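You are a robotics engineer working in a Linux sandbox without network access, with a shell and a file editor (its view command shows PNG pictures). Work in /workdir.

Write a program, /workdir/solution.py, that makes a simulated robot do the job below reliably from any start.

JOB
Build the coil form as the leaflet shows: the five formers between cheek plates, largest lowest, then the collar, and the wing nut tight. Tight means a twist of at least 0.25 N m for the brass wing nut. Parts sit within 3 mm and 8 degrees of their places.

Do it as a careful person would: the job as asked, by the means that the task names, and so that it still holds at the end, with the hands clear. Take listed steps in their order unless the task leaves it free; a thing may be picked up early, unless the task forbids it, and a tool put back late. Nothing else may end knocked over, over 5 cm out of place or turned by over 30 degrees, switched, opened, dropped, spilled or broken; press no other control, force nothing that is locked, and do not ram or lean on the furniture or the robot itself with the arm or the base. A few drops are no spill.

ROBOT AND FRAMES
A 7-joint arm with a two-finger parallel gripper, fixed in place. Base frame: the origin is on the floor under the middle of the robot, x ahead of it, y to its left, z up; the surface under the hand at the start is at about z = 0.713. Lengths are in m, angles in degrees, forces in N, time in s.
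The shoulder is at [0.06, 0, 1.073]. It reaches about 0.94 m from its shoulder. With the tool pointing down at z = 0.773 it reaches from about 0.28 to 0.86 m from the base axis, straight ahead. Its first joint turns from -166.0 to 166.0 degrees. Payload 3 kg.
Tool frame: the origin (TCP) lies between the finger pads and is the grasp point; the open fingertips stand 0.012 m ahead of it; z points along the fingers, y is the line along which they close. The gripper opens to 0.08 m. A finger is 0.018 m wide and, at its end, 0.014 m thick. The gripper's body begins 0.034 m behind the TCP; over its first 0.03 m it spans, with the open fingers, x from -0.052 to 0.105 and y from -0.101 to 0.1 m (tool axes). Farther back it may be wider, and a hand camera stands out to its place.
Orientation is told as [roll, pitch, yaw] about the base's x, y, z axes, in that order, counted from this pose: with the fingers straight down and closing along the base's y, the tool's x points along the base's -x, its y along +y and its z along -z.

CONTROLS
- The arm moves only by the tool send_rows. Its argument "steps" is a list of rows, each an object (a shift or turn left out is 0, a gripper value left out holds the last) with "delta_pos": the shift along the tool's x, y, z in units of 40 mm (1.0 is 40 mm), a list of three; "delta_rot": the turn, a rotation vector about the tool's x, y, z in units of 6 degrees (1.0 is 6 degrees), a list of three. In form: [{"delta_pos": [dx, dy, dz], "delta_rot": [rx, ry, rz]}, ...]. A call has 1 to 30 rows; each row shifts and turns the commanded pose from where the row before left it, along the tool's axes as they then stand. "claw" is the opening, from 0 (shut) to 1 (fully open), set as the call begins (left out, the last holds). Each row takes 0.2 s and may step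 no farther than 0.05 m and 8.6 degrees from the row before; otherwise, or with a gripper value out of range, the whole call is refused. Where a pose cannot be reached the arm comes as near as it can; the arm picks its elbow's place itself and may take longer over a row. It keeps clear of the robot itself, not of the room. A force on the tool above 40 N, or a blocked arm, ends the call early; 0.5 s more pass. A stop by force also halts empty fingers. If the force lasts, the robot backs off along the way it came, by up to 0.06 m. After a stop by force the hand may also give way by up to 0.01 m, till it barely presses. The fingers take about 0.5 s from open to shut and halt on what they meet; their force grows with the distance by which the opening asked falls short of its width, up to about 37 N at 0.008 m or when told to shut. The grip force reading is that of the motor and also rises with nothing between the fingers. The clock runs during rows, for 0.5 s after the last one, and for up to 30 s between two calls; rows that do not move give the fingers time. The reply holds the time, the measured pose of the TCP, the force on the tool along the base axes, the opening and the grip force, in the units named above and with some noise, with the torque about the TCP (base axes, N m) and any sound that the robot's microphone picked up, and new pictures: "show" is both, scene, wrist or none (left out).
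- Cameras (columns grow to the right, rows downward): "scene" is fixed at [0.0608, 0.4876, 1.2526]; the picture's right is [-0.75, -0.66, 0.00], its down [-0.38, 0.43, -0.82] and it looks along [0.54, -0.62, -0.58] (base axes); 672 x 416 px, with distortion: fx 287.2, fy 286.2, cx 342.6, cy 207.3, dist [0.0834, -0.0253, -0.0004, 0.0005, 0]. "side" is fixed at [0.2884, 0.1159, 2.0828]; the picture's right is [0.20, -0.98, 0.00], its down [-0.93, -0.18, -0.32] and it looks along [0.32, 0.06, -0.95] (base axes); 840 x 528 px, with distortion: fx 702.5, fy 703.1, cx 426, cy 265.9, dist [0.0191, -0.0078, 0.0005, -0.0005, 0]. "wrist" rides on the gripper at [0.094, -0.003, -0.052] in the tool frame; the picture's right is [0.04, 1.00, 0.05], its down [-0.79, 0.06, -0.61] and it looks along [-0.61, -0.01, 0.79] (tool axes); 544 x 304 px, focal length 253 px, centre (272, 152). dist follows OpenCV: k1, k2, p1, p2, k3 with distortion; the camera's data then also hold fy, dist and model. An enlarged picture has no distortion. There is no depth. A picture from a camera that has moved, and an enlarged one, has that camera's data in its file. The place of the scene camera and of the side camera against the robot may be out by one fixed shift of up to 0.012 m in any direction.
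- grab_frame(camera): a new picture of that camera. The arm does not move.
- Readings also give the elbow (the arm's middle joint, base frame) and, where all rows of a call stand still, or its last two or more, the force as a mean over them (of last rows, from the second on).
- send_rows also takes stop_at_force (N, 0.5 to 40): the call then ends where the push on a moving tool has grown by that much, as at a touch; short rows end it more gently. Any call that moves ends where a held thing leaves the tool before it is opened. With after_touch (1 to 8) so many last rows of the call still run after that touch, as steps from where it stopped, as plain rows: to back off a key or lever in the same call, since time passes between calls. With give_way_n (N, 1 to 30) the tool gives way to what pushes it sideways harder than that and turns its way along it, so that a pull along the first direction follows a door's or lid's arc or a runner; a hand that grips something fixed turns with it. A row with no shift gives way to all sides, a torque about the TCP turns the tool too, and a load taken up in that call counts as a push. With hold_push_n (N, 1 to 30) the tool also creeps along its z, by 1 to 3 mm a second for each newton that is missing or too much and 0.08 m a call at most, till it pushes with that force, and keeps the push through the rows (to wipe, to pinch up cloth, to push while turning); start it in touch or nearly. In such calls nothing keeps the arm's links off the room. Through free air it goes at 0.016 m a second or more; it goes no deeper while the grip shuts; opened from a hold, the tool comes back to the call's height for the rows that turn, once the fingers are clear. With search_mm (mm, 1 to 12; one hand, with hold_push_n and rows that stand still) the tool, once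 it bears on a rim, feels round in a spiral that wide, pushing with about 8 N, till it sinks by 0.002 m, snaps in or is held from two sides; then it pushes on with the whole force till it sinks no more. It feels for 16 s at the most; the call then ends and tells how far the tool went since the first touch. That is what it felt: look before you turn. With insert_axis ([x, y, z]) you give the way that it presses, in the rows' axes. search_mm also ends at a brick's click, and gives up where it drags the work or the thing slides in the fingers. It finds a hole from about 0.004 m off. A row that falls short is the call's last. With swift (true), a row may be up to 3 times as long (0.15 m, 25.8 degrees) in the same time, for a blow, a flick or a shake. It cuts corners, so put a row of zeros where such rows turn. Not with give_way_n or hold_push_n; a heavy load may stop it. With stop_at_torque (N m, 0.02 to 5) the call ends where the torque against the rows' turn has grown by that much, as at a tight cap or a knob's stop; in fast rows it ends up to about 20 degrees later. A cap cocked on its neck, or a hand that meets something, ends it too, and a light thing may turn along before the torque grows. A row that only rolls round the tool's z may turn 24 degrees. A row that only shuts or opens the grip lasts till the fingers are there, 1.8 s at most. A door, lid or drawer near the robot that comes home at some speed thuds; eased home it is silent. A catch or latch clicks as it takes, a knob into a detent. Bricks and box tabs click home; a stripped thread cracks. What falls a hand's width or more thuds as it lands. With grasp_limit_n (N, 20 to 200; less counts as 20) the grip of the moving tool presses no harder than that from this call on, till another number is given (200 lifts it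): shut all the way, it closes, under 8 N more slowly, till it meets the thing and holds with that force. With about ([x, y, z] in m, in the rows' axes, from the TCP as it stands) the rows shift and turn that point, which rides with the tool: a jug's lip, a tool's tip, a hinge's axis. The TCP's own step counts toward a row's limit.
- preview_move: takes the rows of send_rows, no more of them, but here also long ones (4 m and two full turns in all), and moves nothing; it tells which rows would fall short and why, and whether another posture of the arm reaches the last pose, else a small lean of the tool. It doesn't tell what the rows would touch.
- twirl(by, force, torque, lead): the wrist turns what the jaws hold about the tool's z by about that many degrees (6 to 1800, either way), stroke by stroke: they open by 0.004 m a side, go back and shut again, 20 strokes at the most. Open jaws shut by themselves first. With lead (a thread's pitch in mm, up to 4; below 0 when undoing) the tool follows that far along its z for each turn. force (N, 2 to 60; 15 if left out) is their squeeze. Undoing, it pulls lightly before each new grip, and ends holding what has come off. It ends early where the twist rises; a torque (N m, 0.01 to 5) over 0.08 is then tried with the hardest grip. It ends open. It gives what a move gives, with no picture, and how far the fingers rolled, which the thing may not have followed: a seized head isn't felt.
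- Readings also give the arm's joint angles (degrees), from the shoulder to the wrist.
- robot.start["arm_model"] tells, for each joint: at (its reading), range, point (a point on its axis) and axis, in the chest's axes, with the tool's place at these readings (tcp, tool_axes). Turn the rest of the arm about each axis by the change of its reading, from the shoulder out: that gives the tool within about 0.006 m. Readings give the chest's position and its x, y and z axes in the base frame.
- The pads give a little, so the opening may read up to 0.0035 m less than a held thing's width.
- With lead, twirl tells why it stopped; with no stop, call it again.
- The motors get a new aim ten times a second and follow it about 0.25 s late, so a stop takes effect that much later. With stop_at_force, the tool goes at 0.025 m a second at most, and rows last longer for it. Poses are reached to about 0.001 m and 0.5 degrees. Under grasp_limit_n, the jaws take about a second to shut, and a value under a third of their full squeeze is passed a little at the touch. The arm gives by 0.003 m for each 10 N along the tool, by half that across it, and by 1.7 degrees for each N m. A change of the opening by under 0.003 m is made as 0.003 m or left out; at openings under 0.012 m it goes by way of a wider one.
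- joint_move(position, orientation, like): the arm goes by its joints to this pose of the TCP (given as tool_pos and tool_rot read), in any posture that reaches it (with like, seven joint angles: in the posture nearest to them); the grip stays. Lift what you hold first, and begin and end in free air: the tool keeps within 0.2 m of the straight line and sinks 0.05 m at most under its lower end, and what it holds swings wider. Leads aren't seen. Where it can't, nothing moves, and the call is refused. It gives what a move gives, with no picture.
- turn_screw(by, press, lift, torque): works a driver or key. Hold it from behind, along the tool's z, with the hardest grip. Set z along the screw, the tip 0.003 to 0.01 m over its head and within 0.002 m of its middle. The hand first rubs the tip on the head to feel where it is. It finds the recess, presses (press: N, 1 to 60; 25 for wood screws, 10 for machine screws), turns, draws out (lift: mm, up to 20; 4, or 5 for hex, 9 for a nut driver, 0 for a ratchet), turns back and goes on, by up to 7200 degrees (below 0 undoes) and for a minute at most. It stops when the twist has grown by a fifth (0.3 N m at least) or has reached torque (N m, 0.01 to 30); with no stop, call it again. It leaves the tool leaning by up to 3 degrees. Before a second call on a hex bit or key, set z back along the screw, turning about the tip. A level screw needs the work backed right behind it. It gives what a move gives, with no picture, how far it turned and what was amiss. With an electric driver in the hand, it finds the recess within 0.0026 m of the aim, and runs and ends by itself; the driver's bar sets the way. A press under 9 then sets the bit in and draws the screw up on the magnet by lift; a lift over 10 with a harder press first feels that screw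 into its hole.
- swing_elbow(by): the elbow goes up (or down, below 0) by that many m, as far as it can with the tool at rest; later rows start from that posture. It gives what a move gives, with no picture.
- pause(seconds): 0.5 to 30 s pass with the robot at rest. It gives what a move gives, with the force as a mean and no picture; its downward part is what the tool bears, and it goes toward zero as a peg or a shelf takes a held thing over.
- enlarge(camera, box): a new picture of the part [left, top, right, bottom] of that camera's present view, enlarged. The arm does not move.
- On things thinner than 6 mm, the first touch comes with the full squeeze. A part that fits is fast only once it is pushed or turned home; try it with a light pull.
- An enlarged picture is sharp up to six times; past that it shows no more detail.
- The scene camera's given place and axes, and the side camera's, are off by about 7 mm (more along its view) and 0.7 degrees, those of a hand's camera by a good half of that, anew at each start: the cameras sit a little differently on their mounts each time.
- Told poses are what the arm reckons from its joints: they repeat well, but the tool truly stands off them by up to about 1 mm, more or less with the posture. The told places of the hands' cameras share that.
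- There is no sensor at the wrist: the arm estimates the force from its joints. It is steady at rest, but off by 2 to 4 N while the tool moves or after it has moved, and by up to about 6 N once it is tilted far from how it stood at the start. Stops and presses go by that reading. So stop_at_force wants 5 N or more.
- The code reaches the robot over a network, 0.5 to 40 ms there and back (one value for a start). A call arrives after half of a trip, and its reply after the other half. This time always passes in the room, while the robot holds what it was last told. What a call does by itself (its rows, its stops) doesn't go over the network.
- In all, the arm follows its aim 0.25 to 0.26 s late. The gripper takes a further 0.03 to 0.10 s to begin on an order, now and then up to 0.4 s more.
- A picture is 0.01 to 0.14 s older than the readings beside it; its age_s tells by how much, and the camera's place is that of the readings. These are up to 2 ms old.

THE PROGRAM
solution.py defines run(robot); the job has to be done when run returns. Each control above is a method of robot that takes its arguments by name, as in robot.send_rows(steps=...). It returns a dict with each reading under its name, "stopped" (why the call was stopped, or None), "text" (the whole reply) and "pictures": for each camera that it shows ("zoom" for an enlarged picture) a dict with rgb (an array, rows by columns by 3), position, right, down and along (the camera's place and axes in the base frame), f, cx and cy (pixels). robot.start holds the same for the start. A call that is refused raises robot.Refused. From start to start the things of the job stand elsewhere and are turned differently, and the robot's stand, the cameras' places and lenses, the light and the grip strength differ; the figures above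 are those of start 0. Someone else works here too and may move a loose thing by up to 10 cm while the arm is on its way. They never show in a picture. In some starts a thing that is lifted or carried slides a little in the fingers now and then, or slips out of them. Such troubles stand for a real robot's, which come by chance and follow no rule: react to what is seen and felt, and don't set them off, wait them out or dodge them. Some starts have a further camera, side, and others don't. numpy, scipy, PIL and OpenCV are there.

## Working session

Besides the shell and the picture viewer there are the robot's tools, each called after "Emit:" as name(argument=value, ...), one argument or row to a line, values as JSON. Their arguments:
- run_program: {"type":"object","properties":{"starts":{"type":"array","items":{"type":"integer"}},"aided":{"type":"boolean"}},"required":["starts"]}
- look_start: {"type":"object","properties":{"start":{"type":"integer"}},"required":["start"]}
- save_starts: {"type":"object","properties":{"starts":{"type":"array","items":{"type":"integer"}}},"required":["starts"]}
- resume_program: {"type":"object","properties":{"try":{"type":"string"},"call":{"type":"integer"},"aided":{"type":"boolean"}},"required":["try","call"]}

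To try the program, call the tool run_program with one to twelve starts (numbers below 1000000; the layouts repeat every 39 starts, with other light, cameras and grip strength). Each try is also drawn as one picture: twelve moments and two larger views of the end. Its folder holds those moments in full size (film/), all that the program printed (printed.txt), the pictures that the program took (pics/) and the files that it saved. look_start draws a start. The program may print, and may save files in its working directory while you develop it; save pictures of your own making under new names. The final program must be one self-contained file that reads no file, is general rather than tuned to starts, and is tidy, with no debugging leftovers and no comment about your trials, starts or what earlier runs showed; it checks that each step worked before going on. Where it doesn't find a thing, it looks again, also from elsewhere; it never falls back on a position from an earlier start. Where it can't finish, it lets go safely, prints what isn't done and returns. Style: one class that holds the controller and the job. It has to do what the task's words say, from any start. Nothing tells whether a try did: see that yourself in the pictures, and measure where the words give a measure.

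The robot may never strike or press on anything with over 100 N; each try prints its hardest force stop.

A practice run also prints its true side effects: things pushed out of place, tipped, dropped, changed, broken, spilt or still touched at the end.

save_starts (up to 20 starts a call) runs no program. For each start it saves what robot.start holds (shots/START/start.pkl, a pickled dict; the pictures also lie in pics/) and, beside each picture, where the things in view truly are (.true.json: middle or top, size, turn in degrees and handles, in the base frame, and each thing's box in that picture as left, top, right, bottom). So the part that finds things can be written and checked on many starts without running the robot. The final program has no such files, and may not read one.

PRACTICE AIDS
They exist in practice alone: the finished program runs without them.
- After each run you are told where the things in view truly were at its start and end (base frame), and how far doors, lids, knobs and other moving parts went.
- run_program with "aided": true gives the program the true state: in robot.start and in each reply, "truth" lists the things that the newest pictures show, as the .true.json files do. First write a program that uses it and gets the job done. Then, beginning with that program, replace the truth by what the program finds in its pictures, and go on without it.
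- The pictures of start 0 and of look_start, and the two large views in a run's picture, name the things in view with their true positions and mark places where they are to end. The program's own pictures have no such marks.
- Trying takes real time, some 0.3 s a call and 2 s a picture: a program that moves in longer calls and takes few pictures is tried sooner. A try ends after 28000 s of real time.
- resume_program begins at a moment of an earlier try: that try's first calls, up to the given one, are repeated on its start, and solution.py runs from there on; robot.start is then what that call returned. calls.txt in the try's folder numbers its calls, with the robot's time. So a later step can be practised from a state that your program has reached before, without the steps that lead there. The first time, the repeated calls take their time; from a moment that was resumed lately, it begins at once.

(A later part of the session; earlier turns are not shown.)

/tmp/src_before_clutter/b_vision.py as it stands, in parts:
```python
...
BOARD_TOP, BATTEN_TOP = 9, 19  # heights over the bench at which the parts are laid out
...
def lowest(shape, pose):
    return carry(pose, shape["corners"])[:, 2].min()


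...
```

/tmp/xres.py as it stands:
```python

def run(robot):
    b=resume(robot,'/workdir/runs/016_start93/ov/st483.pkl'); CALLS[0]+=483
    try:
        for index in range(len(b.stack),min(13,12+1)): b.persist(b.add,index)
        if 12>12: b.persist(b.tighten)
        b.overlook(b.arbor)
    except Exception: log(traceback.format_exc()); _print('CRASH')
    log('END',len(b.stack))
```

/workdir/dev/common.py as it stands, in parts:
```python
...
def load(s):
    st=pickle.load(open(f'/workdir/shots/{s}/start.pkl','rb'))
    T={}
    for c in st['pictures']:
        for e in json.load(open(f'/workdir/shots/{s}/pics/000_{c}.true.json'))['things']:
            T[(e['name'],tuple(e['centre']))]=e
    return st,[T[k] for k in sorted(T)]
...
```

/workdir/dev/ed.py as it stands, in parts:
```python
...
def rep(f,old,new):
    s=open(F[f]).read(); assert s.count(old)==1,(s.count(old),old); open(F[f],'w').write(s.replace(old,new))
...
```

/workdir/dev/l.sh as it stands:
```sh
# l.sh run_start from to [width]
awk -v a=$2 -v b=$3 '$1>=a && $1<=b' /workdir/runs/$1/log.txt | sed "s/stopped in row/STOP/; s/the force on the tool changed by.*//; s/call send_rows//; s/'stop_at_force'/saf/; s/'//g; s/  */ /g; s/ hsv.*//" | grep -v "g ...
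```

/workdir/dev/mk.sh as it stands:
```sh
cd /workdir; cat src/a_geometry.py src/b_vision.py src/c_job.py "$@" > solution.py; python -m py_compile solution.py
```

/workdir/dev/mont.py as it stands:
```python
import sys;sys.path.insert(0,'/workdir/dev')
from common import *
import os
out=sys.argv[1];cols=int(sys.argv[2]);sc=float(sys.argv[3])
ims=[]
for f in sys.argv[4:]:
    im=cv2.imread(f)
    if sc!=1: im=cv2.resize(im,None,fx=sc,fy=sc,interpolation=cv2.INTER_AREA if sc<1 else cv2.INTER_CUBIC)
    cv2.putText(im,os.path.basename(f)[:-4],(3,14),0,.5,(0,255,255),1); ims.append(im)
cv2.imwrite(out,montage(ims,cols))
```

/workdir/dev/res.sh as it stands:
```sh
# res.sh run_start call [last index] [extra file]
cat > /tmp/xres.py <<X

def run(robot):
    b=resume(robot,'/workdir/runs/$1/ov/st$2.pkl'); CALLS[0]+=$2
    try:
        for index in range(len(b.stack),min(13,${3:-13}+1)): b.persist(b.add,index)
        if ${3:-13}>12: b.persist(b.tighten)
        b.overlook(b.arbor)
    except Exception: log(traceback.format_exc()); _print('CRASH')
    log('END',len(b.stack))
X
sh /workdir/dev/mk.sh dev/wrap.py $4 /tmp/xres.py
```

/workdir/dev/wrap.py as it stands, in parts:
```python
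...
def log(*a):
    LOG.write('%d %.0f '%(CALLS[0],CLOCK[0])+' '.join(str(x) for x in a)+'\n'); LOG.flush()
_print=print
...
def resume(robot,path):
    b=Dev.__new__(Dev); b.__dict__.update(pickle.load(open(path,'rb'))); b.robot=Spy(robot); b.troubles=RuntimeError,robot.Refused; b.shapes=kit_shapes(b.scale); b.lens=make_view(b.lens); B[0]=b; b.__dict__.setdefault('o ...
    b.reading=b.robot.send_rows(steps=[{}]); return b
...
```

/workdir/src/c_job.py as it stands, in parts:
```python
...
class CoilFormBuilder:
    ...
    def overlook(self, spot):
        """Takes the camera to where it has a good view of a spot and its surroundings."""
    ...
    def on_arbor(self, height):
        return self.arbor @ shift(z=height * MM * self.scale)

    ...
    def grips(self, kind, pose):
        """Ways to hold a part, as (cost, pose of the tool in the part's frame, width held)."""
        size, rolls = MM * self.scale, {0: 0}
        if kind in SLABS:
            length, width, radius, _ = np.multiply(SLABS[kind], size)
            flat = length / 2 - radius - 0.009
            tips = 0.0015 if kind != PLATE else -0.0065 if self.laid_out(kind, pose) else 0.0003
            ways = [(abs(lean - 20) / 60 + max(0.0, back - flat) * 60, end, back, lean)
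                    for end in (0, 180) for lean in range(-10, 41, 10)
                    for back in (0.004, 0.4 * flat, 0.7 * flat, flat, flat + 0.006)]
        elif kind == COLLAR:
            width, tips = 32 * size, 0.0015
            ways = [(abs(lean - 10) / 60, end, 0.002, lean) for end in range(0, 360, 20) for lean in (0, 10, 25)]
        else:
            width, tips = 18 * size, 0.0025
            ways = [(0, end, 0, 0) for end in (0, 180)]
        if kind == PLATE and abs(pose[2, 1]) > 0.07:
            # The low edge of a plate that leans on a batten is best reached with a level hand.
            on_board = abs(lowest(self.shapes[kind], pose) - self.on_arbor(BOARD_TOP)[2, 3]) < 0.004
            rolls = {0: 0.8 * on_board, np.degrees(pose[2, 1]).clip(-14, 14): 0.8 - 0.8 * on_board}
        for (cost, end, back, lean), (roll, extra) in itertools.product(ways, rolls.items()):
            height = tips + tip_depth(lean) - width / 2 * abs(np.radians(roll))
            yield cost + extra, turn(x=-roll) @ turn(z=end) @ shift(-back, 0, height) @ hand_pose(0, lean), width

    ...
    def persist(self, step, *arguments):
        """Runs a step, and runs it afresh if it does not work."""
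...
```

```bash
cd /workdir && sh dev/l.sh 024_start260 380 400 230; echo ....; sh dev/l.sh 024_start260 484 560 230; grep -n "WOUND\|40 N" runs/024_start260/log.txt | cut -c1-260; ls runs/024_start260/ov | awk 'NR%1==0' | tr '\n' ' ' | cut -c1-6000
```

```text
381 518 survey [ 98.9 326.3] missing {}
382 518 fit 85 confirm cheek 0.85 d [-1. -0.3 -0. ] [-0. 0. -0.2] share 1.00
384 519 fit 86 confirm cheek 0.92 d [-0.1 0.8 -3.2] [ 0. -0. 0.1] share 1.00
384 519 grasp cheek plate [ 97.8 326.9 722. ] y77.2 t0.0 tool [-30.9 0. 12.3] y-180.0 t180.0 open 12.0 fall 0 [ 248.2 0.2 -10.1 -173. ]
387 533 {saf: 12} [ 90.7 297.7 779.5] F [0.4, 1.4, 0.8] Tz 0.1 w 0.0709 q7 -199.4 
388 533 fit 87 confirm cheek 0.92 d [-0.1 0.1 0. ] [-0. 0. 0.3] share 1.00
389 536 {saf: 12} [ 91. 297.8 752.8] F [-0.6, 2.4, 0.0] Tz 0.11 w 0.0709 q7 -192.9 
393 540 {saf: 7.0} [ 90.9 297.2 734.6] F [0.0, 1.5, -0.1] Tz -0.02 w 0.0709 q7 -192.6 
394 542 {claw: 0.0} [ 90.9 297.2 734.6] F [-0.1, 1.6, 0.0] Tz -0.03 w 0.0583 q7 -192.6 
395 544 {saf: 12} [ 90.7 296.8 759.8] F [0.1, 0.8, -2.4] Tz -0.01 w 0.0583 q7 -192.3 
396 546 {} [ 89.9 296.5 846.1] F [0.4, 1.7, -2.3] Tz -0.02 w 0.0 q7 -161.5 STOP 4: the held thing left the tool; the commanded pose is now the measured one
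396 546 PRINT Trying again: the cheek plate slipped out of the fingers.
398 547 ADD 8 cheek plate real 645 cpu 42
....
485 661 survey [ 56.6 332.3] missing {}
486 661 fit 107 confirm cheek 0.94 d [-0.5 0.1 -0. ] [-0. -0. 0.] share 1.00
488 663 fit 108 confirm cheek 0.94 d [-0.2 0.2 0. ] [ 0. -0. -0.] share 1.00
488 663 grasp cheek plate [ 55.8 332.6 714.9] y86.8 t16.7 tool [ 4. -0. 14.7] y-0.0 t160.0 open 12.0 fall 0 [361.8 25.9 32.5 35. ]
490 672 {saf: 12} [ 52.2 336.2 775. ] F [-0.4, 3.6, -0.1] Tz 0.04 w 0.0709 q7 30.0 
491 672 fit 109 confirm cheek 0.91 d [ 0.2 -0.2 -0. ] [ 0. -0. -0.1] share 1.00
492 675 {saf: 12} [ 52. 336.6 747.8] F [-1.9, 2.4, 1.2] Tz 0.05 w 0.0709 q7 31.8 
494 678 {saf: 7.0} [ 51.6 337.1 733.7] F [-0.2, 2.3, 1.3] Tz -0.14 w 0.0709 q7 33.2 STOP 9: 
494 678 PRINT Trying again: the fingers landed on something beside the cheek plate.
496 681 ADD 10 cheek plate real 801 cpu 49
498 683 survey [ 56. 332.4] missing {}
499 683 fit 110 confirm cheek 0.93 d [ 0.4 -0.1 -0. ] [-0. -0. 0.] share 1.00
501 685 fit 111 confirm cheek 0.92 d [-0.8 -0.1 -0. ] [-0. 0. 0.] share 1.00
501 685 grasp cheek plate [ 55.6 332.2 714.8] y86.8 t16.7 tool [36.9 -0. 14.7] y-0.0 t160.0 open 12.0 fall 0 [390.3 22.2 35.4 31. ]
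503 694 {saf: 12} [ 53.3 368.8 775.5] F [0.0, 3.1, 0.2] Tz 0.03 w 0.0709 q7 28.7 
504 694 fit 112 confirm cheek 0.87 d [ 0.6 0.6 -0. ] [-0. -0. 0.] share 1.00
505 696 {saf: 12} [ 54.1 370. 748.3] F [-0.5, 2.1, 0.9] Tz -0.21 w 0.0709 q7 30.1 
507 700 {saf: 7.0} [ 54. 369.6 733.4] F [-1.0, 2.4, 2.2] Tz -0.02 w 0.0709 q7 30.8 STOP 8: 
507 700 PRINT Trying again: the fingers landed on something beside the cheek plate.
509 702 ADD 10 cheek plate real 821 cpu 50
511 704 survey [ 56.2 332.9] missing {}
512 704 fit 113 confirm cheek 0.94 d [ 0.1 -0.2 0. ] [0. 0. 0.] share 1.00
514 706 fit 114 confirm cheek 0.92 d [-0.4 -0.2 -0. ] [-0. 0. -0.] share 1.00
514 706 grasp cheek plate [ 55.9 332.5 714.8] y86.8 t16.8 tool [-21.6 0. 13.7] y-180.0 t170.0 open 12.0 fall 0 [ 320.6 50.3 20.9 -125. ]
517 720 {saf: 12} [ 51.9 310.3 771.8] F [-0.9, 2.8, -0.1] Tz -0.08 w 0.0709 q7 -145.5 
518 720 fit 115 confirm cheek 0.91 d [ 0.5 0.4 -1. ] [ 0. -0. 0.1] share 1.00
519 723 {saf: 12} [ 52.3 310.8 744.5] F [-1.5, 2.9, -0.6] Tz -0.12 w 0.0709 q7 -145.2 
521 726 {saf: 7.0} [ 51.4 310.5 732.7] F [-1.0, 2.3, -1.5] Tz 0.03 w 0.0709 q7 -144.9 STOP 7: 
521 726 PRINT Trying again: the fingers landed on something beside the cheek plate.
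523 728 ADD 10 cheek plate real 849 cpu 51
525 735 survey [ 56.4 332.9] missing {}
526 735 fit 116 confirm cheek 0.93 d [-0.1 -0.1 0. ] [0. 0. 0.] share 1.00
528 737 fit 117 confirm cheek 0.94 d [-0.4 0. 0. ] [ 0. -0. -0.] share 1.00
528 737 drag 2.36 [ 55.9 332.7 713.8] y86.9 t16.8 to [ 38.4 314.8 713.8] y66.9 t16.8 tool [ 0.5 -5.7 19.3] y-58.0 t125.3 0.07 1.0s
530 748 {saf: 12} [ 55.8 333.9 778.2] F [-0.2, 1.5, -0.7] Tz 0.36 w 0.0701 q7 10.7 
531 748 fit 118 confirm cheek 0.92 d [-0.1 -0.3 0. ] [-0. 0. 0.] share 1.00
532 750 {saf: 12} [ 55.7 334. 751.6] F [-1.4, 0.8, -0.6] Tz 0.46 w 0.0701 q7 7.8 
538 756 {saf: 7.0} [ 56.2 332. 741.3] F [-2.3, 0.2, 1.8] Tz 0.36 w 0.0701 q7 6.5 STOP 5: 
539 759 {saf: 25} [ 38.1 316.2 738.7] F [-0.5, 0.1, -2.0] Tz 0.29 w 0.0701 q7 5.3 
542 764 fit 119 survey cheek 0.89 d [ 1.2 6.6 -16.2] [ 0. -0. 1.5] share 1.00
542 764 survey [ 55.8 332.5] missing {}
544 766 survey [ 52.5 334.6] missing {}
545 766 fit 120 confirm cheek 0.89 d [-0.2 0.1 0. ] [-0. -0. -0.] share 1.00
547 768 fit 121 confirm cheek 0.94 d [ 0.1 -0.7 3.3] [ -0.5 -12.9 0.1] share 1.00
547 768 grasp cheek plate [ 52.3 333.9 712.2] y86.5 t12.9 tool [12.4 -1.8 7.8] y-0.0 t156.4 open 12.0 fall 0 [357. 3.6 25.2 1. ]
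549 777 {saf: 12} [ 52.8 344.7 764.9] F [-0.2, 1.4, -0.4] Tz 0.02 w 0.0709 q7 -3.5 
550 777 fit 122 confirm cheek 0.94 d [-0.1 -0.1 -0. ] [-0. 0. -0.1] share 1.00
551 780 {saf: 12} [ 53.1 344.7 738.7] F [-1.3, 2.1, 0.3] Tz 0.08 w 0.0709 q7 -5.0 
557 786 {saf: 7.0} [ 52.7 346. 728.1] F [-1.3, 0.7, 0.7] Tz 0.08 w 0.0709 q7 -4.4 STOP 7: 
557 786 PRINT Trying again: the fingers landed on something beside the cheek plate.
559 789 ADD 10 cheek plate real 907 cpu 55
325:609 886   call send_rows {'stop_at_force': 25} [ 67.1 334.2 734.6] F [0.5, 0.0, -1.6] Tz 0.02 w 0.0699 q7 9.2 stopped in row 6: the force on the tool passed its limit at 40 N (the readings are from after the stop); the commanded pose is now the measured on
369:675 999   call send_rows {'stop_at_force': 25} [ 63.7 331.2 734.1] F [-0.1, 3.9, -1.1] Tz -0.35 w 0.0699 q7 -6.5 stopped in row 7: the force on the tool passed its limit at 40 N (the readings are from after the stop); the commanded pose is now the measured
377:685 1015   WOUND [69.7, 22.2, 5.9, 146.3, -115.1, 0.9, 107.8] [  0.3   6.7 -16.1   3. ]
380:687 1018   WOUND [50.3, 29.5, 23.9, 145.6, -117.8, 10.4, 105.4] [  0.3   7.  -20.6   3. ]
381:688 1019   WOUND [48.5, 29.8, 25.5, 145.8, -117.3, 11.1, 104.4] [  0.3   7.  -20.6   3. ]
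383:689 1020   WOUND [48.2, 30.7, 25.8, 145.5, -118.0, 11.8, 104.9] [  0.3   7.1 -21.2   3. ]
386:691 1024   WOUND [-23.0, 54.2, 98.6, 161.5, -81.9, 52.3, 60.6] [ 0.2  7.2 12.8 13. ]
001_survey_cheek.jpg 002_survey_cheek.jpg 003.pkl 003_survey_cheek.jpg 004_survey_cheek.jpg 005_survey_cheek.jpg 006_survey_cheek.jpg 007.pkl 007_survey_cheek.jpg 008.pkl 008_survey_cheek.jpg 009.pkl 009_survey_cheek.jpg 010.pkl 010_survey_cheek.jpg 011_confirm_cheek.jpg 012_confirm_cheek.jpg 013_confirm_cheek.jpg 014_check_arbor_arbor.jpg 015.pkl 015_measure_grip_cheek.jpg 016.pkl 016_measure_grip_cheek.jpg 017_accept_cheek.jpg 018_survey_red.jpg 019.pkl 019_survey_yellow.jpg 020_survey_green.jpg 021_survey_blue.jpg 022_survey_white.jpg 023_survey_collar.jpg 024_survey_wing.jpg 025_survey_yellow.jpg 026_confirm_red.jpg 027_confirm_red.jpg 028_confirm_red.jpg 029_check_arbor_arbor.jpg 030.pkl 030_measure_grip_red.jpg 031.pkl 031_measure_grip_red.jpg 032_accept_red.jpg 033_survey_cheek.jpg 034_confirm_cheek.jpg 035_confirm_cheek.jpg 036_confirm_cheek.jpg 037_check_arbor_arbor.jpg 038.pkl 038_measure_grip_cheek.jpg 039.pkl 039_measure_grip_cheek.jpg 040_accept_cheek.jpg 041_confirm_yellow.jpg 042_confirm_yellow.jpg 043_confirm_yellow.jpg 044_survey_yellow.jpg 045_confirm_yellow.jpg 046_confirm_yellow.jpg 047_confirm_yellow.jpg 048_check_arbor_arbor.jpg 049.pkl 049_measure_grip_yellow.jpg 050.pkl 050_measure_grip_yellow.jpg 051_accept_yellow.jpg 052_confirm_cheek.jpg 053_confirm_cheek.jpg 054_confirm_cheek.jpg 055_check_arbor_arbor.jpg 056.pkl 056_measure_grip_cheek.jpg 057.pkl 057_measure_grip_cheek.jpg 058_accept_cheek.jpg 059_confirm_green.jpg 060_confirm_green.jpg 061_confirm_green.jpg 062_check_arbor_arbor.jpg 063.pkl 063_measure_grip_green.jpg 064.pkl 064_measure_grip_green.jpg 065_accept_green.jpg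 066_confirm_cheek.jpg 067_confirm_cheek.jpg 068_confirm_cheek.jpg 069_check_arbor_arbor.jpg 070.pkl 070_measure_grip_cheek.jpg 071.pkl 071_measure_grip_cheek.jpg 072.pkl 072_measure_grip_cheek.jpg 073_accept_cheek.jpg 074_confirm_blue.jpg 075_confirm_blue.jpg 076.pkl 076_confirm_blue.jpg 077_survey_blue.jpg 078_confirm_blue.jpg 079_confirm_blue.jpg 080_confirm_blue.jpg 081_check_arbor_arbor.jpg 082.pkl 082_measure_grip_blue.jpg 083.pkl 083_measure_grip_blue.jpg 084_accept_blue.jpg 085_confirm_cheek.jpg 086_confirm_cheek.jpg 087_confirm_cheek.jpg 088_check_arbor_arbor.jpg 089.pkl 089_accept_cheek.jpg 090.pkl 090_trace_part_cheek.jpg 091.pkl 091_trace_part_cheek.jpg 092_survey_cheek.jpg 093_confirm_cheek.jpg 094_confirm_cheek.jpg 095_confirm_cheek.jpg 096_check_arbor_arbor.jpg 097.pkl 097_measure_grip_cheek.jpg 098.pkl 098_measure_grip_cheek.jpg 099_accept_cheek.jpg 100_confirm_white.jpg 101_confirm_white.jpg 102_confirm_white.jpg 103_check_arbor_arbor.jpg 104.pkl 104_measure_grip_white.jpg 105.pkl 105_measure_grip_white.jpg 106_accept_white.jpg 107_confirm_cheek.jpg 108_confirm_cheek.jpg 109_confirm_cheek.jpg 110_confirm_cheek.jpg 111_confirm_cheek.jpg 112_confirm_cheek.jpg 113_confirm_cheek.jpg 114_confirm_cheek.jpg 115_confirm_cheek.jpg 116_confirm_cheek.jpg 117_confirm_cheek.jpg 118_confirm_cheek.jpg 119_survey_cheek.jpg 120_confirm_cheek.jpg 121_confirm_cheek.jpg 122_confirm_cheek.jpg 123_confirm_cheek.jpg 124_confirm_cheek.jpg 125_confirm_cheek.jpg 126_confirm_cheek.jpg 127_confirm_cheek.jpg 128_confirm_cheek.jpg 129_confirm_cheek.jpg 130_confirm_cheek.jpg 131_confirm_cheek.jpg 132_confirm_cheek.jpg 133_survey_cheek.jpg 134_confirm_cheek.jpg 135_confirm_cheek.jpg 136_confirm_cheek.jpg 137_confirm_cheek.jpg 138_confirm_cheek.jpg 139_confirm_cheek.jpg 140_confirm_cheek.jpg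 141_confirm_cheek.jpg 142_confirm_cheek.jpg 143_confirm_cheek.jpg 144_confirm_cheek.jpg 145_confirm_cheek.jpg 146_survey_cheek.jpg 147_confirm_cheek.jpg 148_confirm_cheek.jpg 149_confirm_cheek.jpg 150_confirm_cheek.jpg 151_confirm_cheek.jpg 152_confirm_cheek.jpg 153_survey_cheek.jpg 154_confirm_cheek.jpg 155_confirm_cheek.jpg 156_confirm_cheek.jpg 157_confirm_cheek.jpg 158_confirm_cheek.jpg 159_confirm_cheek.jpg 160.pkl 160_check_arbor_arbor.jpg 161.pkl 161_measure_grip_cheek.jpg 162.pkl 162_measure_grip_cheek.jpg 163_accept_cheek.jpg 164_confirm_collar.jpg 165_confirm_collar.jpg 166_confirm_collar.jpg 167_check_arbor_arbor.jpg 168.pkl 168_measure_grip_collar.jpg 169_accept_collar.jpg 170_confirm_wing.jpg 171_confirm_wing.jpg 172_confirm_wing.jpg 173_check_arbor_arbor.jpg 174.pkl 174_measure_grip_wing.jpg 175_regrip_nut_wing.jpg 176_regrip_nut_wing.jpg 177_regrip_nut_wing.jpg 178_regrip_nut_wing.jpg 179_regrip_nut_wing.jpg 180_regrip_nut_wing.jpg 181_regrip_nut_wing.jpg 182_regrip_nut_wing.jpg 183_regrip_nut_wing.jpg 184_regrip_nut_wing.jpg end.pkl st107.pkl st160.pkl st192.pkl st243.pkl st274.pkl st304.pkl st335.pkl st346.pkl st379.pkl st398.pkl st450.pkl st483.pkl st496.pkl st509.pkl st523.pkl st559.pkl st576.pkl st593.pkl st628.pkl st642.pkl st65.pkl st660.pkl st691.pkl st723.pkl st761.pkl st791.pkl 
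```

```bash
cd /workdir/runs/024_start260 && ls pics | awk -F_ '$1>=483 && $1<=730' | tr '\n' ' ' | cut -c1-1500; python /workdir/dev/mont.py /tmp/m.png 3 1 ov/107_*.jpg ov/120_*.jpg ov/134_*.jpg ov/147_*.jpg ov/154_*.jpg ov/157_*.jpg
```

```text
489_zoom.json 489_zoom.png 494_zoom.json 494_zoom.png 496_wrist.json 496_wrist.png 497_zoom.json 497_zoom.png 499_zoom.json 499_zoom.png 502_zoom.json 502_zoom.png 514_zoom.json 514_zoom.png 515_zoom.json 515_zoom.png 517_zoom.json 517_zoom.png 518_zoom.json 518_zoom.png 520_zoom.json 520_zoom.png 524_zoom.json 524_zoom.png 528_zoom.json 528_zoom.png 530_wrist.json 530_wrist.png 531_zoom.json 531_zoom.png 533_zoom.json 533_zoom.png 536_zoom.json 536_zoom.png 541_scene.json 541_scene.png 544_wrist.json 544_wrist.png 545_zoom.json 545_zoom.png 547_zoom.json 547_zoom.png 550_zoom.json 550_zoom.png 554_scene.json 554_scene.png 557_wrist.json 557_wrist.png 558_zoom.json 558_zoom.png 560_zoom.json 560_zoom.png 564_zoom.json 564_zoom.png 568_scene.json 568_scene.png 571_wrist.json 571_wrist.png 572_zoom.json 572_zoom.png 574_zoom.json 574_zoom.png 577_zoom.json 577_zoom.png 587_wrist.json 587_wrist.png 588_zoom.json 588_zoom.png 591_wrist.json 591_wrist.png 592_zoom.json 592_zoom.png 594_zoom.json 594_zoom.png 597_zoom.json 597_zoom.png 605_scene.json 605_scene.png 608_wrist.json 608_wrist.png 609_zoom.json 609_zoom.png 611_zoom.json 611_zoom.png 615_zoom.json 615_zoom.png 622_scene.json 622_scene.png 625_wrist.json 625_wrist.png 626_zoom.json 626_zoom.png 628_zoom.json 628_zoom.png 632_zoom.json 632_zoom.png 639_scene.json 639_scene.png 642_wrist.json 642_wrist.png 643_zoom.json 643_zoom.png 644_zoom.json 644_zoom.png 646_zoom.json 646_zoom.png 649_zoom.json 649_zoom.png 658_wrist.
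```

View /tmp/m.png

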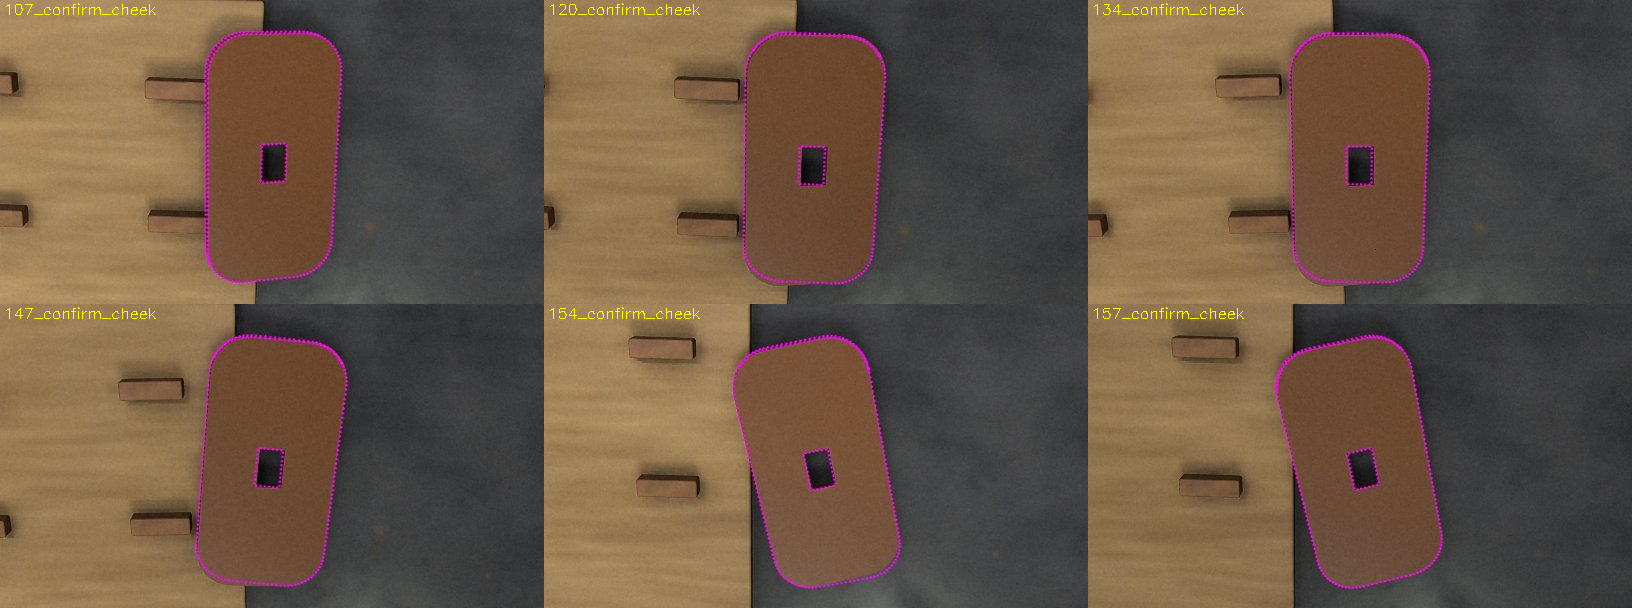

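```bash
cd /workdir/dev && cat ed.py && python - <<'E'
from ed import *
rep('c','''            # The low edge of a plate that leans on a batten is best reached with a level hand.
            on_board = abs(lowest(self.shapes[kind], pose) - self.on_arbor(BOARD_TOP)[2, 3]) < 0.004
            rolls = {0: 0.8 * on_board, np.degrees(pose[2, 1]).clip(-14, 14): 0.8 - 0.8 * on_board}
''','''            # At a leaning plate one finger goes as deep as its low edge, the other down to the board.
            step = max(0.0, self.on_arbor(BOARD_TOP)[2, 3] - lowest(self.shapes[kind], pose))
            roll = np.degrees(pose[2, 1] - np.copysign(step / (width + 0.016), pose[2, 1]))
            rolls = {0: 0.8, roll.clip(-14, 14): 0}
''')
E
cd .. && sh dev/res.sh 024_start260 483 10
```

```text
"""usage: from ed import *; rep(file, old, new); meth(name, text) replaces a method in c_job"""
import re
F={'a':'/workdir/src/a_geometry.py','b':'/workdir/src/b_vision.py','c':'/workdir/src/c_job.py','w':'/workdir/dev/wrap.py'}
def rep(f,old,new):
    s=open(F[f]).read(); assert s.count(old)==1,(s.count(old),old); open(F[f],'w').write(s.replace(old,new))
def span(s,name,ind):
    i=s.index('\n'+ind+'def '+name+'(')+1
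    m=re.compile(r'\n\n+(?='+ind+r'(def |# --|@)|\S)').search(s,i)
    return i,(m.start()+1 if m else len(s))
def meth(name,text,f='c',ind='    '):
    s=open(F[f]).read(); i,j=span(s,name,ind); text=text.strip('\n')
    open(F[f],'w').write(s[:i]+text+'\n'+s[j:] if text else s[:i]+s[j:].lstrip('\n'))
def after(name,text,f='c',ind='    '):
    s=open(F[f]).read(); i,j=span(s,name,ind); open(F[f],'w').write(s[:j]+('\n' if ind else '\n\n')+text.strip('\n')+'\n'+s[j:])
def func(f,name,text): meth(name,text,f,'')
```

Emit:
resume_program(
  try="024_start260",
  call=483,
  aided=true,
)

```text
start 260: the program ran to its end; ended at 708 s after 37 calls; force stops 0; side effects: none; picture: runs/025_start260/film.png
truly, at the start (base frame, m): former arbor middle [0.488, 0.456, 0.784], turned 28.0 degrees; brown cheek plate middle [0.098, 0.328, 0.725], turned -13.0 degrees; red coil former middle [0.709, 0.339, 0.722], turned 11.0 degrees; brown cheek plate middle [0.184, 0.326, 0.725], turned 10.0 degrees; yellow coil former middle [0.792, 0.444, 0.722], turned 29.0 degrees; brown cheek plate middle [0.264, 0.326, 0.725], turned 177.0 degrees; green coil former middle [0.666, 0.47, 0.722], turned -164.0 degrees; brown cheek plate middle [0.101, 0.47, 0.725], turned 175.0 degrees; blue coil former middle [0.778, 0.283, 0.722], turned 176.0 degrees; brown cheek plate middle [0.192, 0.463, 0.725], turned 165.0 degrees; white coil former middle [0.638, 0.354, 0.722], turned 128.0 degrees; brown cheek plate middle [0.271, 0.456, 0.725], turned -19.0 degrees; clamp collar middle [0.655, 0.256, 0.721], turned 68.0 degrees; brass wing nut middle [0.717, 0.239, 0.726], turned 98.0 degrees
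truly, at the end (base frame, m): former arbor middle [0.488, 0.456, 0.784], turned 28.0 degrees; brown cheek plate middle [0.488, 0.457, 0.84], turned 28.0 degrees; red coil former middle [0.488, 0.456, 0.75], turned -153.0 degrees; brown cheek plate middle [0.488, 0.457, 0.82], turned 28.0 degrees; yellow coil former middle [0.488, 0.456, 0.77], turned -153.0 degrees; brown cheek plate middle [0.488, 0.456, 0.76], turned -152.0 degrees; green coil former middle [0.488, 0.457, 0.79], turned 28.0 degrees; brown cheek plate middle [0.488, 0.457, 0.74], turned -152.0 degrees; blue coil former middle [0.488, 0.456, 0.81], turned 28.0 degrees; brown cheek plate middle [0.488, 0.457, 0.8], turned -153.0 degrees; white coil former middle [0.488, 0.457, 0.83], turned -152.0 degrees; brown cheek plate middle [0.487, 0.457, 0.78], turned 28.0 degrees; clamp collar middle [0.655, 0.256, 0.721], turned 68.0 degrees; brass wing nut middle [0.717, 0.239, 0.726], turned 98.0 degrees; coil form leaflet middle [0.581, 0.718, 0.832], turned -8.0 degrees; former board middle [0.714, 0.359, 0.71], turned -13.0 degrees
```

```bash
cd /workdir && sh dev/l.sh 025_start260 483 500 170; for s in 215 216 217 219 222; do echo "== $s"; ls runs/023_start$s/ov | grep '^st' | sed 's/st//; s/.pkl//' | sort -n | tr '\n' ' '; echo; grep "PRINT" runs/023_start$s/log.txt | sed 's/PRINT Trying again://' | cut -c1-70 | tail -22 | head -12; done
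```

```text
484 658 ADD 10 cheek plate real 534 cpu 1
486 662 survey [ 56.6 332.3] missing {}
487 662 fit 1 confirm cheek 0.94 d [-0.1 0.2 -0. ] [-0. -0. 0.] share 1.00
489 664 fit 2 confirm cheek 0.91 d [-1. 0.1 0. ] [ 0. -0. 0.] share 1.00
489 664 grasp cheek plate [ 55.5 332.5 714.9] y86.9 t16.7 tool [ 4. -1.7 9.2] y-0.0 t157.6 open 12.0 fall 0 [350.5 9.6 26.3 15. ]
491 673 {saf: 12} [ 53.7 337.3 769.1] F [-0.8, 2.2, -1.0] Tz 0.09 w 0.0709 q7 12.8 
492 673 fit 3 confirm cheek 0.89 d [ 0.7 0.2 -0. ] [ 0. -0. -0.2] share 1.00
493 675 {saf: 12} [ 55. 337.7 742. ] F [-2.0, 1.9, 0.9] Tz 0.08 w 0.0709 q7 13.2 
499 682 {saf: 7.0} [ 55.1 336.7 725.4] F [-0.3, 3.0, 0.1] Tz -0.07 w 0.0709 q7 13.1 STOP 9: 
== 215
66 95 129 156 197 232 283 295 312 334 363 402 429 469 492 553 587 605 650 675 727 747 801 819 862 880 922 939 959 976 992 1009 1052 1072 1088 1107 1198 1244 1261 1280 1287 1294 1301 1308 1315 1322 1329 1336 1343 
937 1173  the fingers landed on something beside the cheek plate.
957 1198  the fingers landed on something beside the cheek plate.
974 1220  the fingers landed on something beside the cheek plate.
990 1242  the fingers landed on something beside the cheek plate.
1007 1264  the fingers landed on something beside the cheek plate.
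1050 1320  the fingers landed on something beside the cheek plate.
1070 1346  the fingers landed on something beside the cheek plate.
1086 1367  the fingers landed on something beside the cheek plate.
1105 1392  the fingers landed on something beside the cheek plate.
1196 1507  the cheek plate cannot be gripped as it lies.
1259 1591  DROPPED white former.
1278 1604  the white former is out of reach.
== 216
64 87 130 177 222 253 270 314 345 361 404 416 448 469 511 527 543 558 588 606 649 661 676 693 709 725 736 752 768 783 793 834 
85 76  the cheek plate slipped out of the fingers.
175 174  DROPPED red former.
268 290  DROPPED yellow former.
359 400  DROPPED green former.
414 464  the fingers landed on something beside the cheek plate.
467 534  DROPPED blue former.
525 602  the fingers landed on something beside the cheek plate.
541 623  the fingers landed on something beside the cheek plate.
556 644  the fingers landed on something beside the cheek plate.
604 711  DROPPED white former.
659 773  the fingers landed on something beside the cheek plate.
674 793  the fingers landed on something beside the cheek plate.
== 217
65 95 162 207 252 276 357 375 415 455 513 531 571 592 616 631 647 676 697 741 757 772 784 851 868 908 940 959 975 982 989 996 1003 1010 1017 1024 1031 
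529 587  DROPPED green former.
590 674  DROPPED cheek plate.
614 701  the fingers landed on something beside the cheek plate.
629 726  the fingers landed on something beside the cheek plate.
645 752  the fingers landed on something beside the cheek plate.
695 829  DROPPED blue former.
755 904  the fingers landed on something beside the cheek plate.
770 928  the fingers landed on something beside the cheek plate.
782 950  the fingers landed on something beside the cheek plate.
866 1084  DROPPED white former.
938 1170  DROPPED cheek plate.
957 1184  the cheek plate is out of reach.
== 219
65 89 135 170 267 284 315 348 369 391 438 467 487 528 544 576 593 635 657 685 700 732 749 789 802 837 858 961 1012 1060 1111 1157 1206 1254 1302 1349 1396 
367 439  DROPPED yellow former.
389 465  the yellow former is not where it was.
485 617  DROPPED green former.
542 694  the fingers landed on something beside the cheek plate.
591 775  DROPPED blue former.
655 865  DROPPED cheek plate.
683 900  the fingers landed on something beside the cheek plate.
698 923  the fingers landed on something beside the cheek plate.
747 997  DROPPED white former.
800 1062  the fingers landed on something beside the cheek plate.
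856 1142  DROPPED collar.
959 1214  the collar was not found.
== 222
65 95 152 180 200 240 282 301 353 396 417 459 494 515 556 577 597 604 611 618 625 632 639 646 653 660 
93 84  DROPPED cheek plate.
178 183  the red former is not where it was.
198 213  DROPPED red former.
299 353  DROPPED yellow former.
415 519  DROPPED green former.
513 649  DROPPED blue former.
575 720  DROPPED cheek plate.
595 733  the cheek plate is out of reach.
602 750  the cheek plate is out of reach.
609 767  the cheek plate is out of reach.
616 783  the cheek plate is out of reach.
623 799  the cheek plate is out of reach.
```

```bash
cd /workdir && cat > dev/xres.py <<'X'

def run(robot):
    import glob
    def near(f):
        d=os.path.dirname(os.path.dirname(f)); c=os.path.basename(f)[2:-4]
        t=[l.split()[1] for l in open(d+'/log.txt') if l.startswith(c+' ')]
        return abs(float(t[0])-robot.start['time_s'])<1.1 and np.linalg.norm(pickle.load(open(f,'rb'))['aim'][:3,3]-robot.start['tool_pos'])<.002 if t else False
    f=sorted(f for f in glob.glob('/workdir/runs/0[2-9]*/ov/st*.pkl') if near(f))[0]; log(f)
    b=resume(robot,f); CALLS[0]+=int(os.path.basename(f)[2:-4]); b.barred=[]
    try:
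        b.persist(b.add,len(b.stack))
        b.overlook(b.arbor)
    except Exception: log(traceback.format_exc()); _print('CRASH')
    log('END',len(b.stack))
X
sh dev/mk.sh dev/wrap.py dev/xres.py; for s in 215 216 217 219; do echo "== $s"; grep " grasp cheek" runs/023_start$s/log.txt | awk '{$2="";print}' | cut -c1-60 | grep -v "t0.0"; done
```

```text
== 215
173  grasp cheek plate [ 57.8 631.1 730.9] y85.1 t7.0 tool [
562  grasp cheek plate [239.1 653.4 723.9] y45.0 t12.1 tool 
659  grasp cheek plate [125. 774.1 733.4] y162.3 t8.4 tool [
716  grasp cheek plate [170.6 744.6 732. ] y-0.6 t12.0 tool 
737  grasp cheek plate [170.3 756.7 732. ] y-1.1 t12.0 tool 
792  grasp cheek plate [168.5 756.6 733.9] y177.6 t16.4 tool
810  grasp cheek plate [168.4 756.5 733.8] y177.6 t16.4 tool
931  grasp cheek plate [170.4 756.9 732.9] y177.6 t16.4 tool
948  grasp cheek plate [170. 756.8 733. ] y177.6 t16.4 tool 
968  grasp cheek plate [170. 757.1 733.1] y177.6 t16.4 tool 
985  grasp cheek plate [169.8 756.9 733.1] y177.7 t16.4 tool
1001  grasp cheek plate [169.8 756.9 733.2] y177.7 t16.4 too
1045  grasp cheek plate [165. 753.4 734.6] y146.0 t15.7 tool
1061  grasp cheek plate [163.4 750.9 732.5] y147.5 t15.7 too
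1081  grasp cheek plate [162.5 749.8 732.5] y147.6 t15.7 too
1097  grasp cheek plate [162. 748.7 732.5] y147.7 t15.7 tool
1214  grasp cheek plate [164.5 753.3 734.7] y27.0 t12.9 tool
== 216
104  grasp cheek plate [112.8 714.3 723.7] y33.5 t0.1 tool [
227  grasp cheek plate [169.6 643.3 723.7] y64.2 t0.1 tool [
319  grasp cheek plate [224.5 576.8 723.7] y70.6 t0.1 tool [
409  grasp cheek plate [ 45.9 626.8 721.8] y63.4 t14.0 tool 
516  grasp cheek plate [ 46.4 626.4 721.9] y63.4 t14.0 tool 
532  grasp cheek plate [ 46.4 626.2 721.9] y63.3 t14.0 tool 
548  grasp cheek plate [ 47.2 626.1 721.9] y63.2 t14.0 tool 
563  grasp cheek plate [ 53.9 550.7 723.7] y30.1 t0.1 tool [
654  grasp cheek plate [ 47.4 625.4 722. ] y63.2 t13.9 tool 
666  grasp cheek plate [ 50.6 623.9 722. ] y62.7 t13.9 tool 
681  grasp cheek plate [ 50.9 623.4 721.9] y62.7 t13.9 tool 
698  grasp cheek plate [ 53. 622.9 721.9] y62.9 t13.8 tool [
714  grasp cheek plate [ 55.2 621.3 721.9] y62.7 t13.8 tool 
730  grasp cheek plate [ 55.5 621.3 721.9] y62.7 t13.8 tool 
741  grasp cheek plate [ 56.2 621.3 720.2] y62.8 t13.7 tool 
757  grasp cheek plate [ 58.1 620.4 720.3] y60.8 t13.7 tool 
773  grasp cheek plate [ 59.8 620.1 715.3] y58.1 t5.4 tool [
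== 217
78  grasp cheek plate [ 59.4 676.1 723.3] y15.6 t0.1 tool [-
132  grasp cheek plate [191. 731.6 723.3] y26.9 t0.1 tool [-
261  grasp cheek plate [ 90.3 595. 723.3] y36.0 t0.1 tool [2
331  grasp cheek plate [ 16.5 758.4 723.4] y169.5 t0.1 tool 
487  grasp cheek plate [211.5 568. 716.9] y109.9 t6.1 tool [
576  grasp cheek plate [249.9 605.8 711.7] y14.4 t11.4 tool 
609  grasp cheek plate [270.6 607.2 721.5] y-6.8 t15.5 tool 
621  grasp cheek plate [270.7 607.9 721.5] y-7.1 t15.4 tool 
636  grasp cheek plate [270.7 608.1 721.5] y-7.0 t15.4 tool 
746  grasp cheek plate [270.8 608. 721.4] y-6.9 t15.3 tool [
762  grasp cheek plate [271.1 608.9 720.7] y-6.9 t15.2 tool 
777  grasp cheek plate [270.9 608.8 720.8] y-6.1 t15.1 tool 
928  grasp cheek plate [270.3 611.5 714.5] y3.6 t5.2 tool [-
964  grasp cheek plate [360.6 594.4 716.4] y168.3 t24.3 tool
== 219
272  grasp cheek plate [235.1 738.7 731.8] y33.4 t0.1 tool [
533  grasp cheek plate [300.1 683.1 713.8] y43.1 t0.2 tool [
549  grasp cheek plate [ 71.7 814.3 731.8] y94.4 t0.1 tool [
674  grasp cheek plate [180.8 742. 728.5] y35.4 t11.2 tool [
690  grasp cheek plate [300. 683.1 713.7] y43.1 t0.2 tool [-
705  grasp cheek plate [300. 683.2 713.7] y43.1 t0.2 tool [ 
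794  grasp cheek plate [181.1 741.7 728.5] y37.8 t11.2 tool 
807  grasp cheek plate [181.4 741.5 728.5] y38.3 t11.2 tool 
```

Emit:
resume_program(
  try="023_start222",
  call=597,
  aided=true,
)

```text
start 222: the program ran to its end; ended at 920 s after 91 calls; force stops 1, the hardest at 40 N; side effects: none; picture: runs/026_start222/film.png
truly, at the start (base frame, m): former arbor middle [0.307, 0.467, 0.777], turned -171.0 degrees; brown cheek plate middle [0.018, 0.6, 0.725], turned 157.0 degrees; red coil former middle [0.473, 0.263, 0.721], turned -4.0 degrees; brown cheek plate middle [0.097, 0.575, 0.725], turned 161.0 degrees; yellow coil former middle [0.581, 0.322, 0.721], turned -111.0 degrees; brown cheek plate middle [0.181, 0.549, 0.725], turned 157.0 degrees; green coil former middle [0.502, 0.382, 0.721], turned 17.0 degrees; brown cheek plate middle [0.066, 0.726, 0.725], turned -38.0 degrees; blue coil former middle [0.539, 0.208, 0.721], turned -153.0 degrees; brown cheek plate middle [0.14, 0.697, 0.725], turned -39.0 degrees; white coil former middle [0.401, 0.266, 0.721], turned -156.0 degrees; brown cheek plate middle [0.222, 0.682, 0.725], turned -19.0 degrees; clamp collar middle [0.373, 0.23, 0.719], turned -62.0 degrees; brass wing nut middle [0.453, 0.158, 0.724], turned 109.0 degrees; cheek board middle [0.12, 0.637, 0.714], turned -17.0 degrees
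truly, at the end (base frame, m): former arbor middle [0.307, 0.467, 0.777], turned -171.0 degrees; brown cheek plate middle [0.306, 0.467, 0.809], turned -171.0 degrees; red coil former middle [0.307, 0.467, 0.746], turned 9.0 degrees; brown cheek plate middle [0.306, 0.467, 0.737], turned -171.0 degrees; yellow coil former middle [0.307, 0.467, 0.764], turned 9.0 degrees; brown cheek plate middle [0.306, 0.467, 0.755], turned -171.0 degrees; green coil former middle [0.306, 0.467, 0.782], turned -171.0 degrees; brown cheek plate middle [0.307, 0.467, 0.773], turned -169.0 degrees; blue coil former middle [0.306, 0.467, 0.8], turned 9.0 degrees; brown cheek plate middle [0.307, 0.467, 0.791], turned -171.0 degrees; white coil former middle [0.401, 0.266, 0.721], turned -156.0 degrees; brown cheek plate middle [0.205, 0.523, 0.715], turned 3.0 degrees; clamp collar middle [0.373, 0.23, 0.719], turned -62.0 degrees; brass wing nut middle [0.453, 0.158, 0.724], turned 109.0 degrees; cheek board middle [0.114, 0.649, 0.714], turned -17.0 degrees; former board middle [0.492, 0.285, 0.71], turned -36.0 degrees
Trying again: the arm was stopped: stopped in row 2: the force on the tool passed its limit at 40 N (the readings are from after the stop); the commanded pose is now the measured one.
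```

Emit:
resume_program(
  try="023_start216",
  call=649,
  aided=true,
)

```text
start 216: the program ran to its end; ended at 834 s after 61 calls; force stops 0; side effects: none; picture: runs/027_start216/film.png
truly, at the start (base frame, m): former arbor middle [0.352, 0.421, 0.776], turned -23.0 degrees; brown cheek plate middle [-0.003, 0.62, 0.728], turned -42.0 degrees; red coil former middle [0.496, 0.24, 0.722], turned -12.0 degrees; brown cheek plate middle [0.055, 0.55, 0.728], turned 120.0 degrees; yellow coil former middle [0.618, 0.299, 0.722], turned -47.0 degrees; brown cheek plate middle [0.107, 0.486, 0.728], turned 141.0 degrees; green coil former middle [0.519, 0.378, 0.722], turned 127.0 degrees; brown cheek plate middle [0.111, 0.713, 0.728], turned -56.0 degrees; blue coil former middle [0.546, 0.189, 0.722], turned 167.0 degrees; brown cheek plate middle [0.169, 0.644, 0.728], turned -26.0 degrees; white coil former middle [0.439, 0.289, 0.722], turned -41.0 degrees; brown cheek plate middle [0.224, 0.577, 0.728], turned -19.0 degrees; clamp collar middle [0.399, 0.228, 0.72], turned -75.0 degrees; brass wing nut middle [0.444, 0.189, 0.725], turned 175.0 degrees; cheek board middle [0.112, 0.6, 0.716], turned -51.0 degrees
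truly, at the end (base frame, m): former arbor middle [0.352, 0.42, 0.776], turned -23.0 degrees; brown cheek plate middle [0.352, 0.421, 0.825], turned -23.0 degrees; red coil former middle [0.352, 0.421, 0.745], turned -23.0 degrees; brown cheek plate middle [0.352, 0.421, 0.807], turned -24.0 degrees; yellow coil former middle [0.352, 0.421, 0.763], turned -23.0 degrees; brown cheek plate middle [0.352, 0.421, 0.789], turned 156.0 degrees; green coil former middle [0.352, 0.421, 0.781], turned 156.0 degrees; brown cheek plate middle [0.352, 0.42, 0.737], turned 157.0 degrees; blue coil former middle [0.352, 0.421, 0.798], turned 156.0 degrees; brown cheek plate middle [0.352, 0.421, 0.754], turned -23.0 degrees; white coil former middle [0.352, 0.42, 0.816], turned -24.0 degrees; brown cheek plate middle [0.352, 0.42, 0.772], turned -25.0 degrees; clamp collar middle [0.399, 0.228, 0.72], turned -75.0 degrees; brass wing nut middle [0.444, 0.189, 0.725], turned 175.0 degrees; former board middle [0.515, 0.278, 0.711], turned -44.0 degrees; coil form leaflet middle [0.573, 0.67, 0.837], turned -38.0 degrees
Trying again: the cheek plate slipped out of the fingers.
```

Emit:
resume_program(
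  try="023_start219",
  call=858,
  aided=true,
)

```text
start 219: the program ran to its end; ended at 1278 s after 81 calls; force stops 1, the hardest at 40 N; side effects: none; picture: runs/028_start219/film.png
truly, at the start (base frame, m): former arbor middle [0.411, 0.534, 0.787], turned 43.0 degrees; brown cheek plate middle [0.019, 0.703, 0.735], turned -33.0 degrees; red coil former middle [0.522, 0.35, 0.728], turned -59.0 degrees; brown cheek plate middle [0.094, 0.665, 0.735], turned 164.0 degrees; yellow coil former middle [0.631, 0.356, 0.728], turned -62.0 degrees; brown cheek plate middle [0.175, 0.63, 0.735], turned -47.0 degrees; green coil former middle [0.551, 0.447, 0.728], turned 77.0 degrees; brown cheek plate middle [0.072, 0.814, 0.735], turned -176.0 degrees; blue coil former middle [0.524, 0.265, 0.728], turned -138.0 degrees; brown cheek plate middle [0.154, 0.776, 0.735], turned 152.0 degrees; white coil former middle [0.448, 0.378, 0.728], turned -176.0 degrees; brown cheek plate middle [0.235, 0.738, 0.735], turned -57.0 degrees; clamp collar middle [0.394, 0.319, 0.727], turned -164.0 degrees; brass wing nut middle [0.459, 0.247, 0.732], turned 75.0 degrees; former board middle [0.527, 0.354, 0.717], turned -49.0 degrees
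truly, at the end (base frame, m): former arbor middle [0.411, 0.534, 0.787], turned 43.0 degrees; brown cheek plate middle [0.411, 0.534, 0.764], turned -138.0 degrees; red coil former middle [0.411, 0.534, 0.755], turned -138.0 degrees; brown cheek plate middle [0.411, 0.534, 0.783], turned -138.0 degrees; yellow coil former middle [0.411, 0.534, 0.774], turned -138.0 degrees; brown cheek plate middle [0.411, 0.534, 0.746], turned 42.0 degrees; green coil former middle [0.411, 0.534, 0.793], turned -137.0 degrees; brown cheek plate middle [0.411, 0.534, 0.802], turned 43.0 degrees; blue coil former middle [0.411, 0.534, 0.811], turned 43.0 degrees; brown cheek plate middle [0.411, 0.534, 0.84], turned 40.0 degrees; white coil former middle [0.41, 0.534, 0.83], turned -138.0 degrees; brown cheek plate middle [0.411, 0.534, 0.821], turned 43.0 degrees; clamp collar middle [0.411, 0.534, 0.848], turned 116.0 degrees; brass wing nut middle [0.459, 0.247, 0.732], turned 75.0 degrees; former board middle [0.527, 0.354, 0.717], turned -49.0 degrees; coil form leaflet middle [0.619, 0.748, 0.842], turned -41.0 degrees
Trying again: something is in the way over the collar.
```

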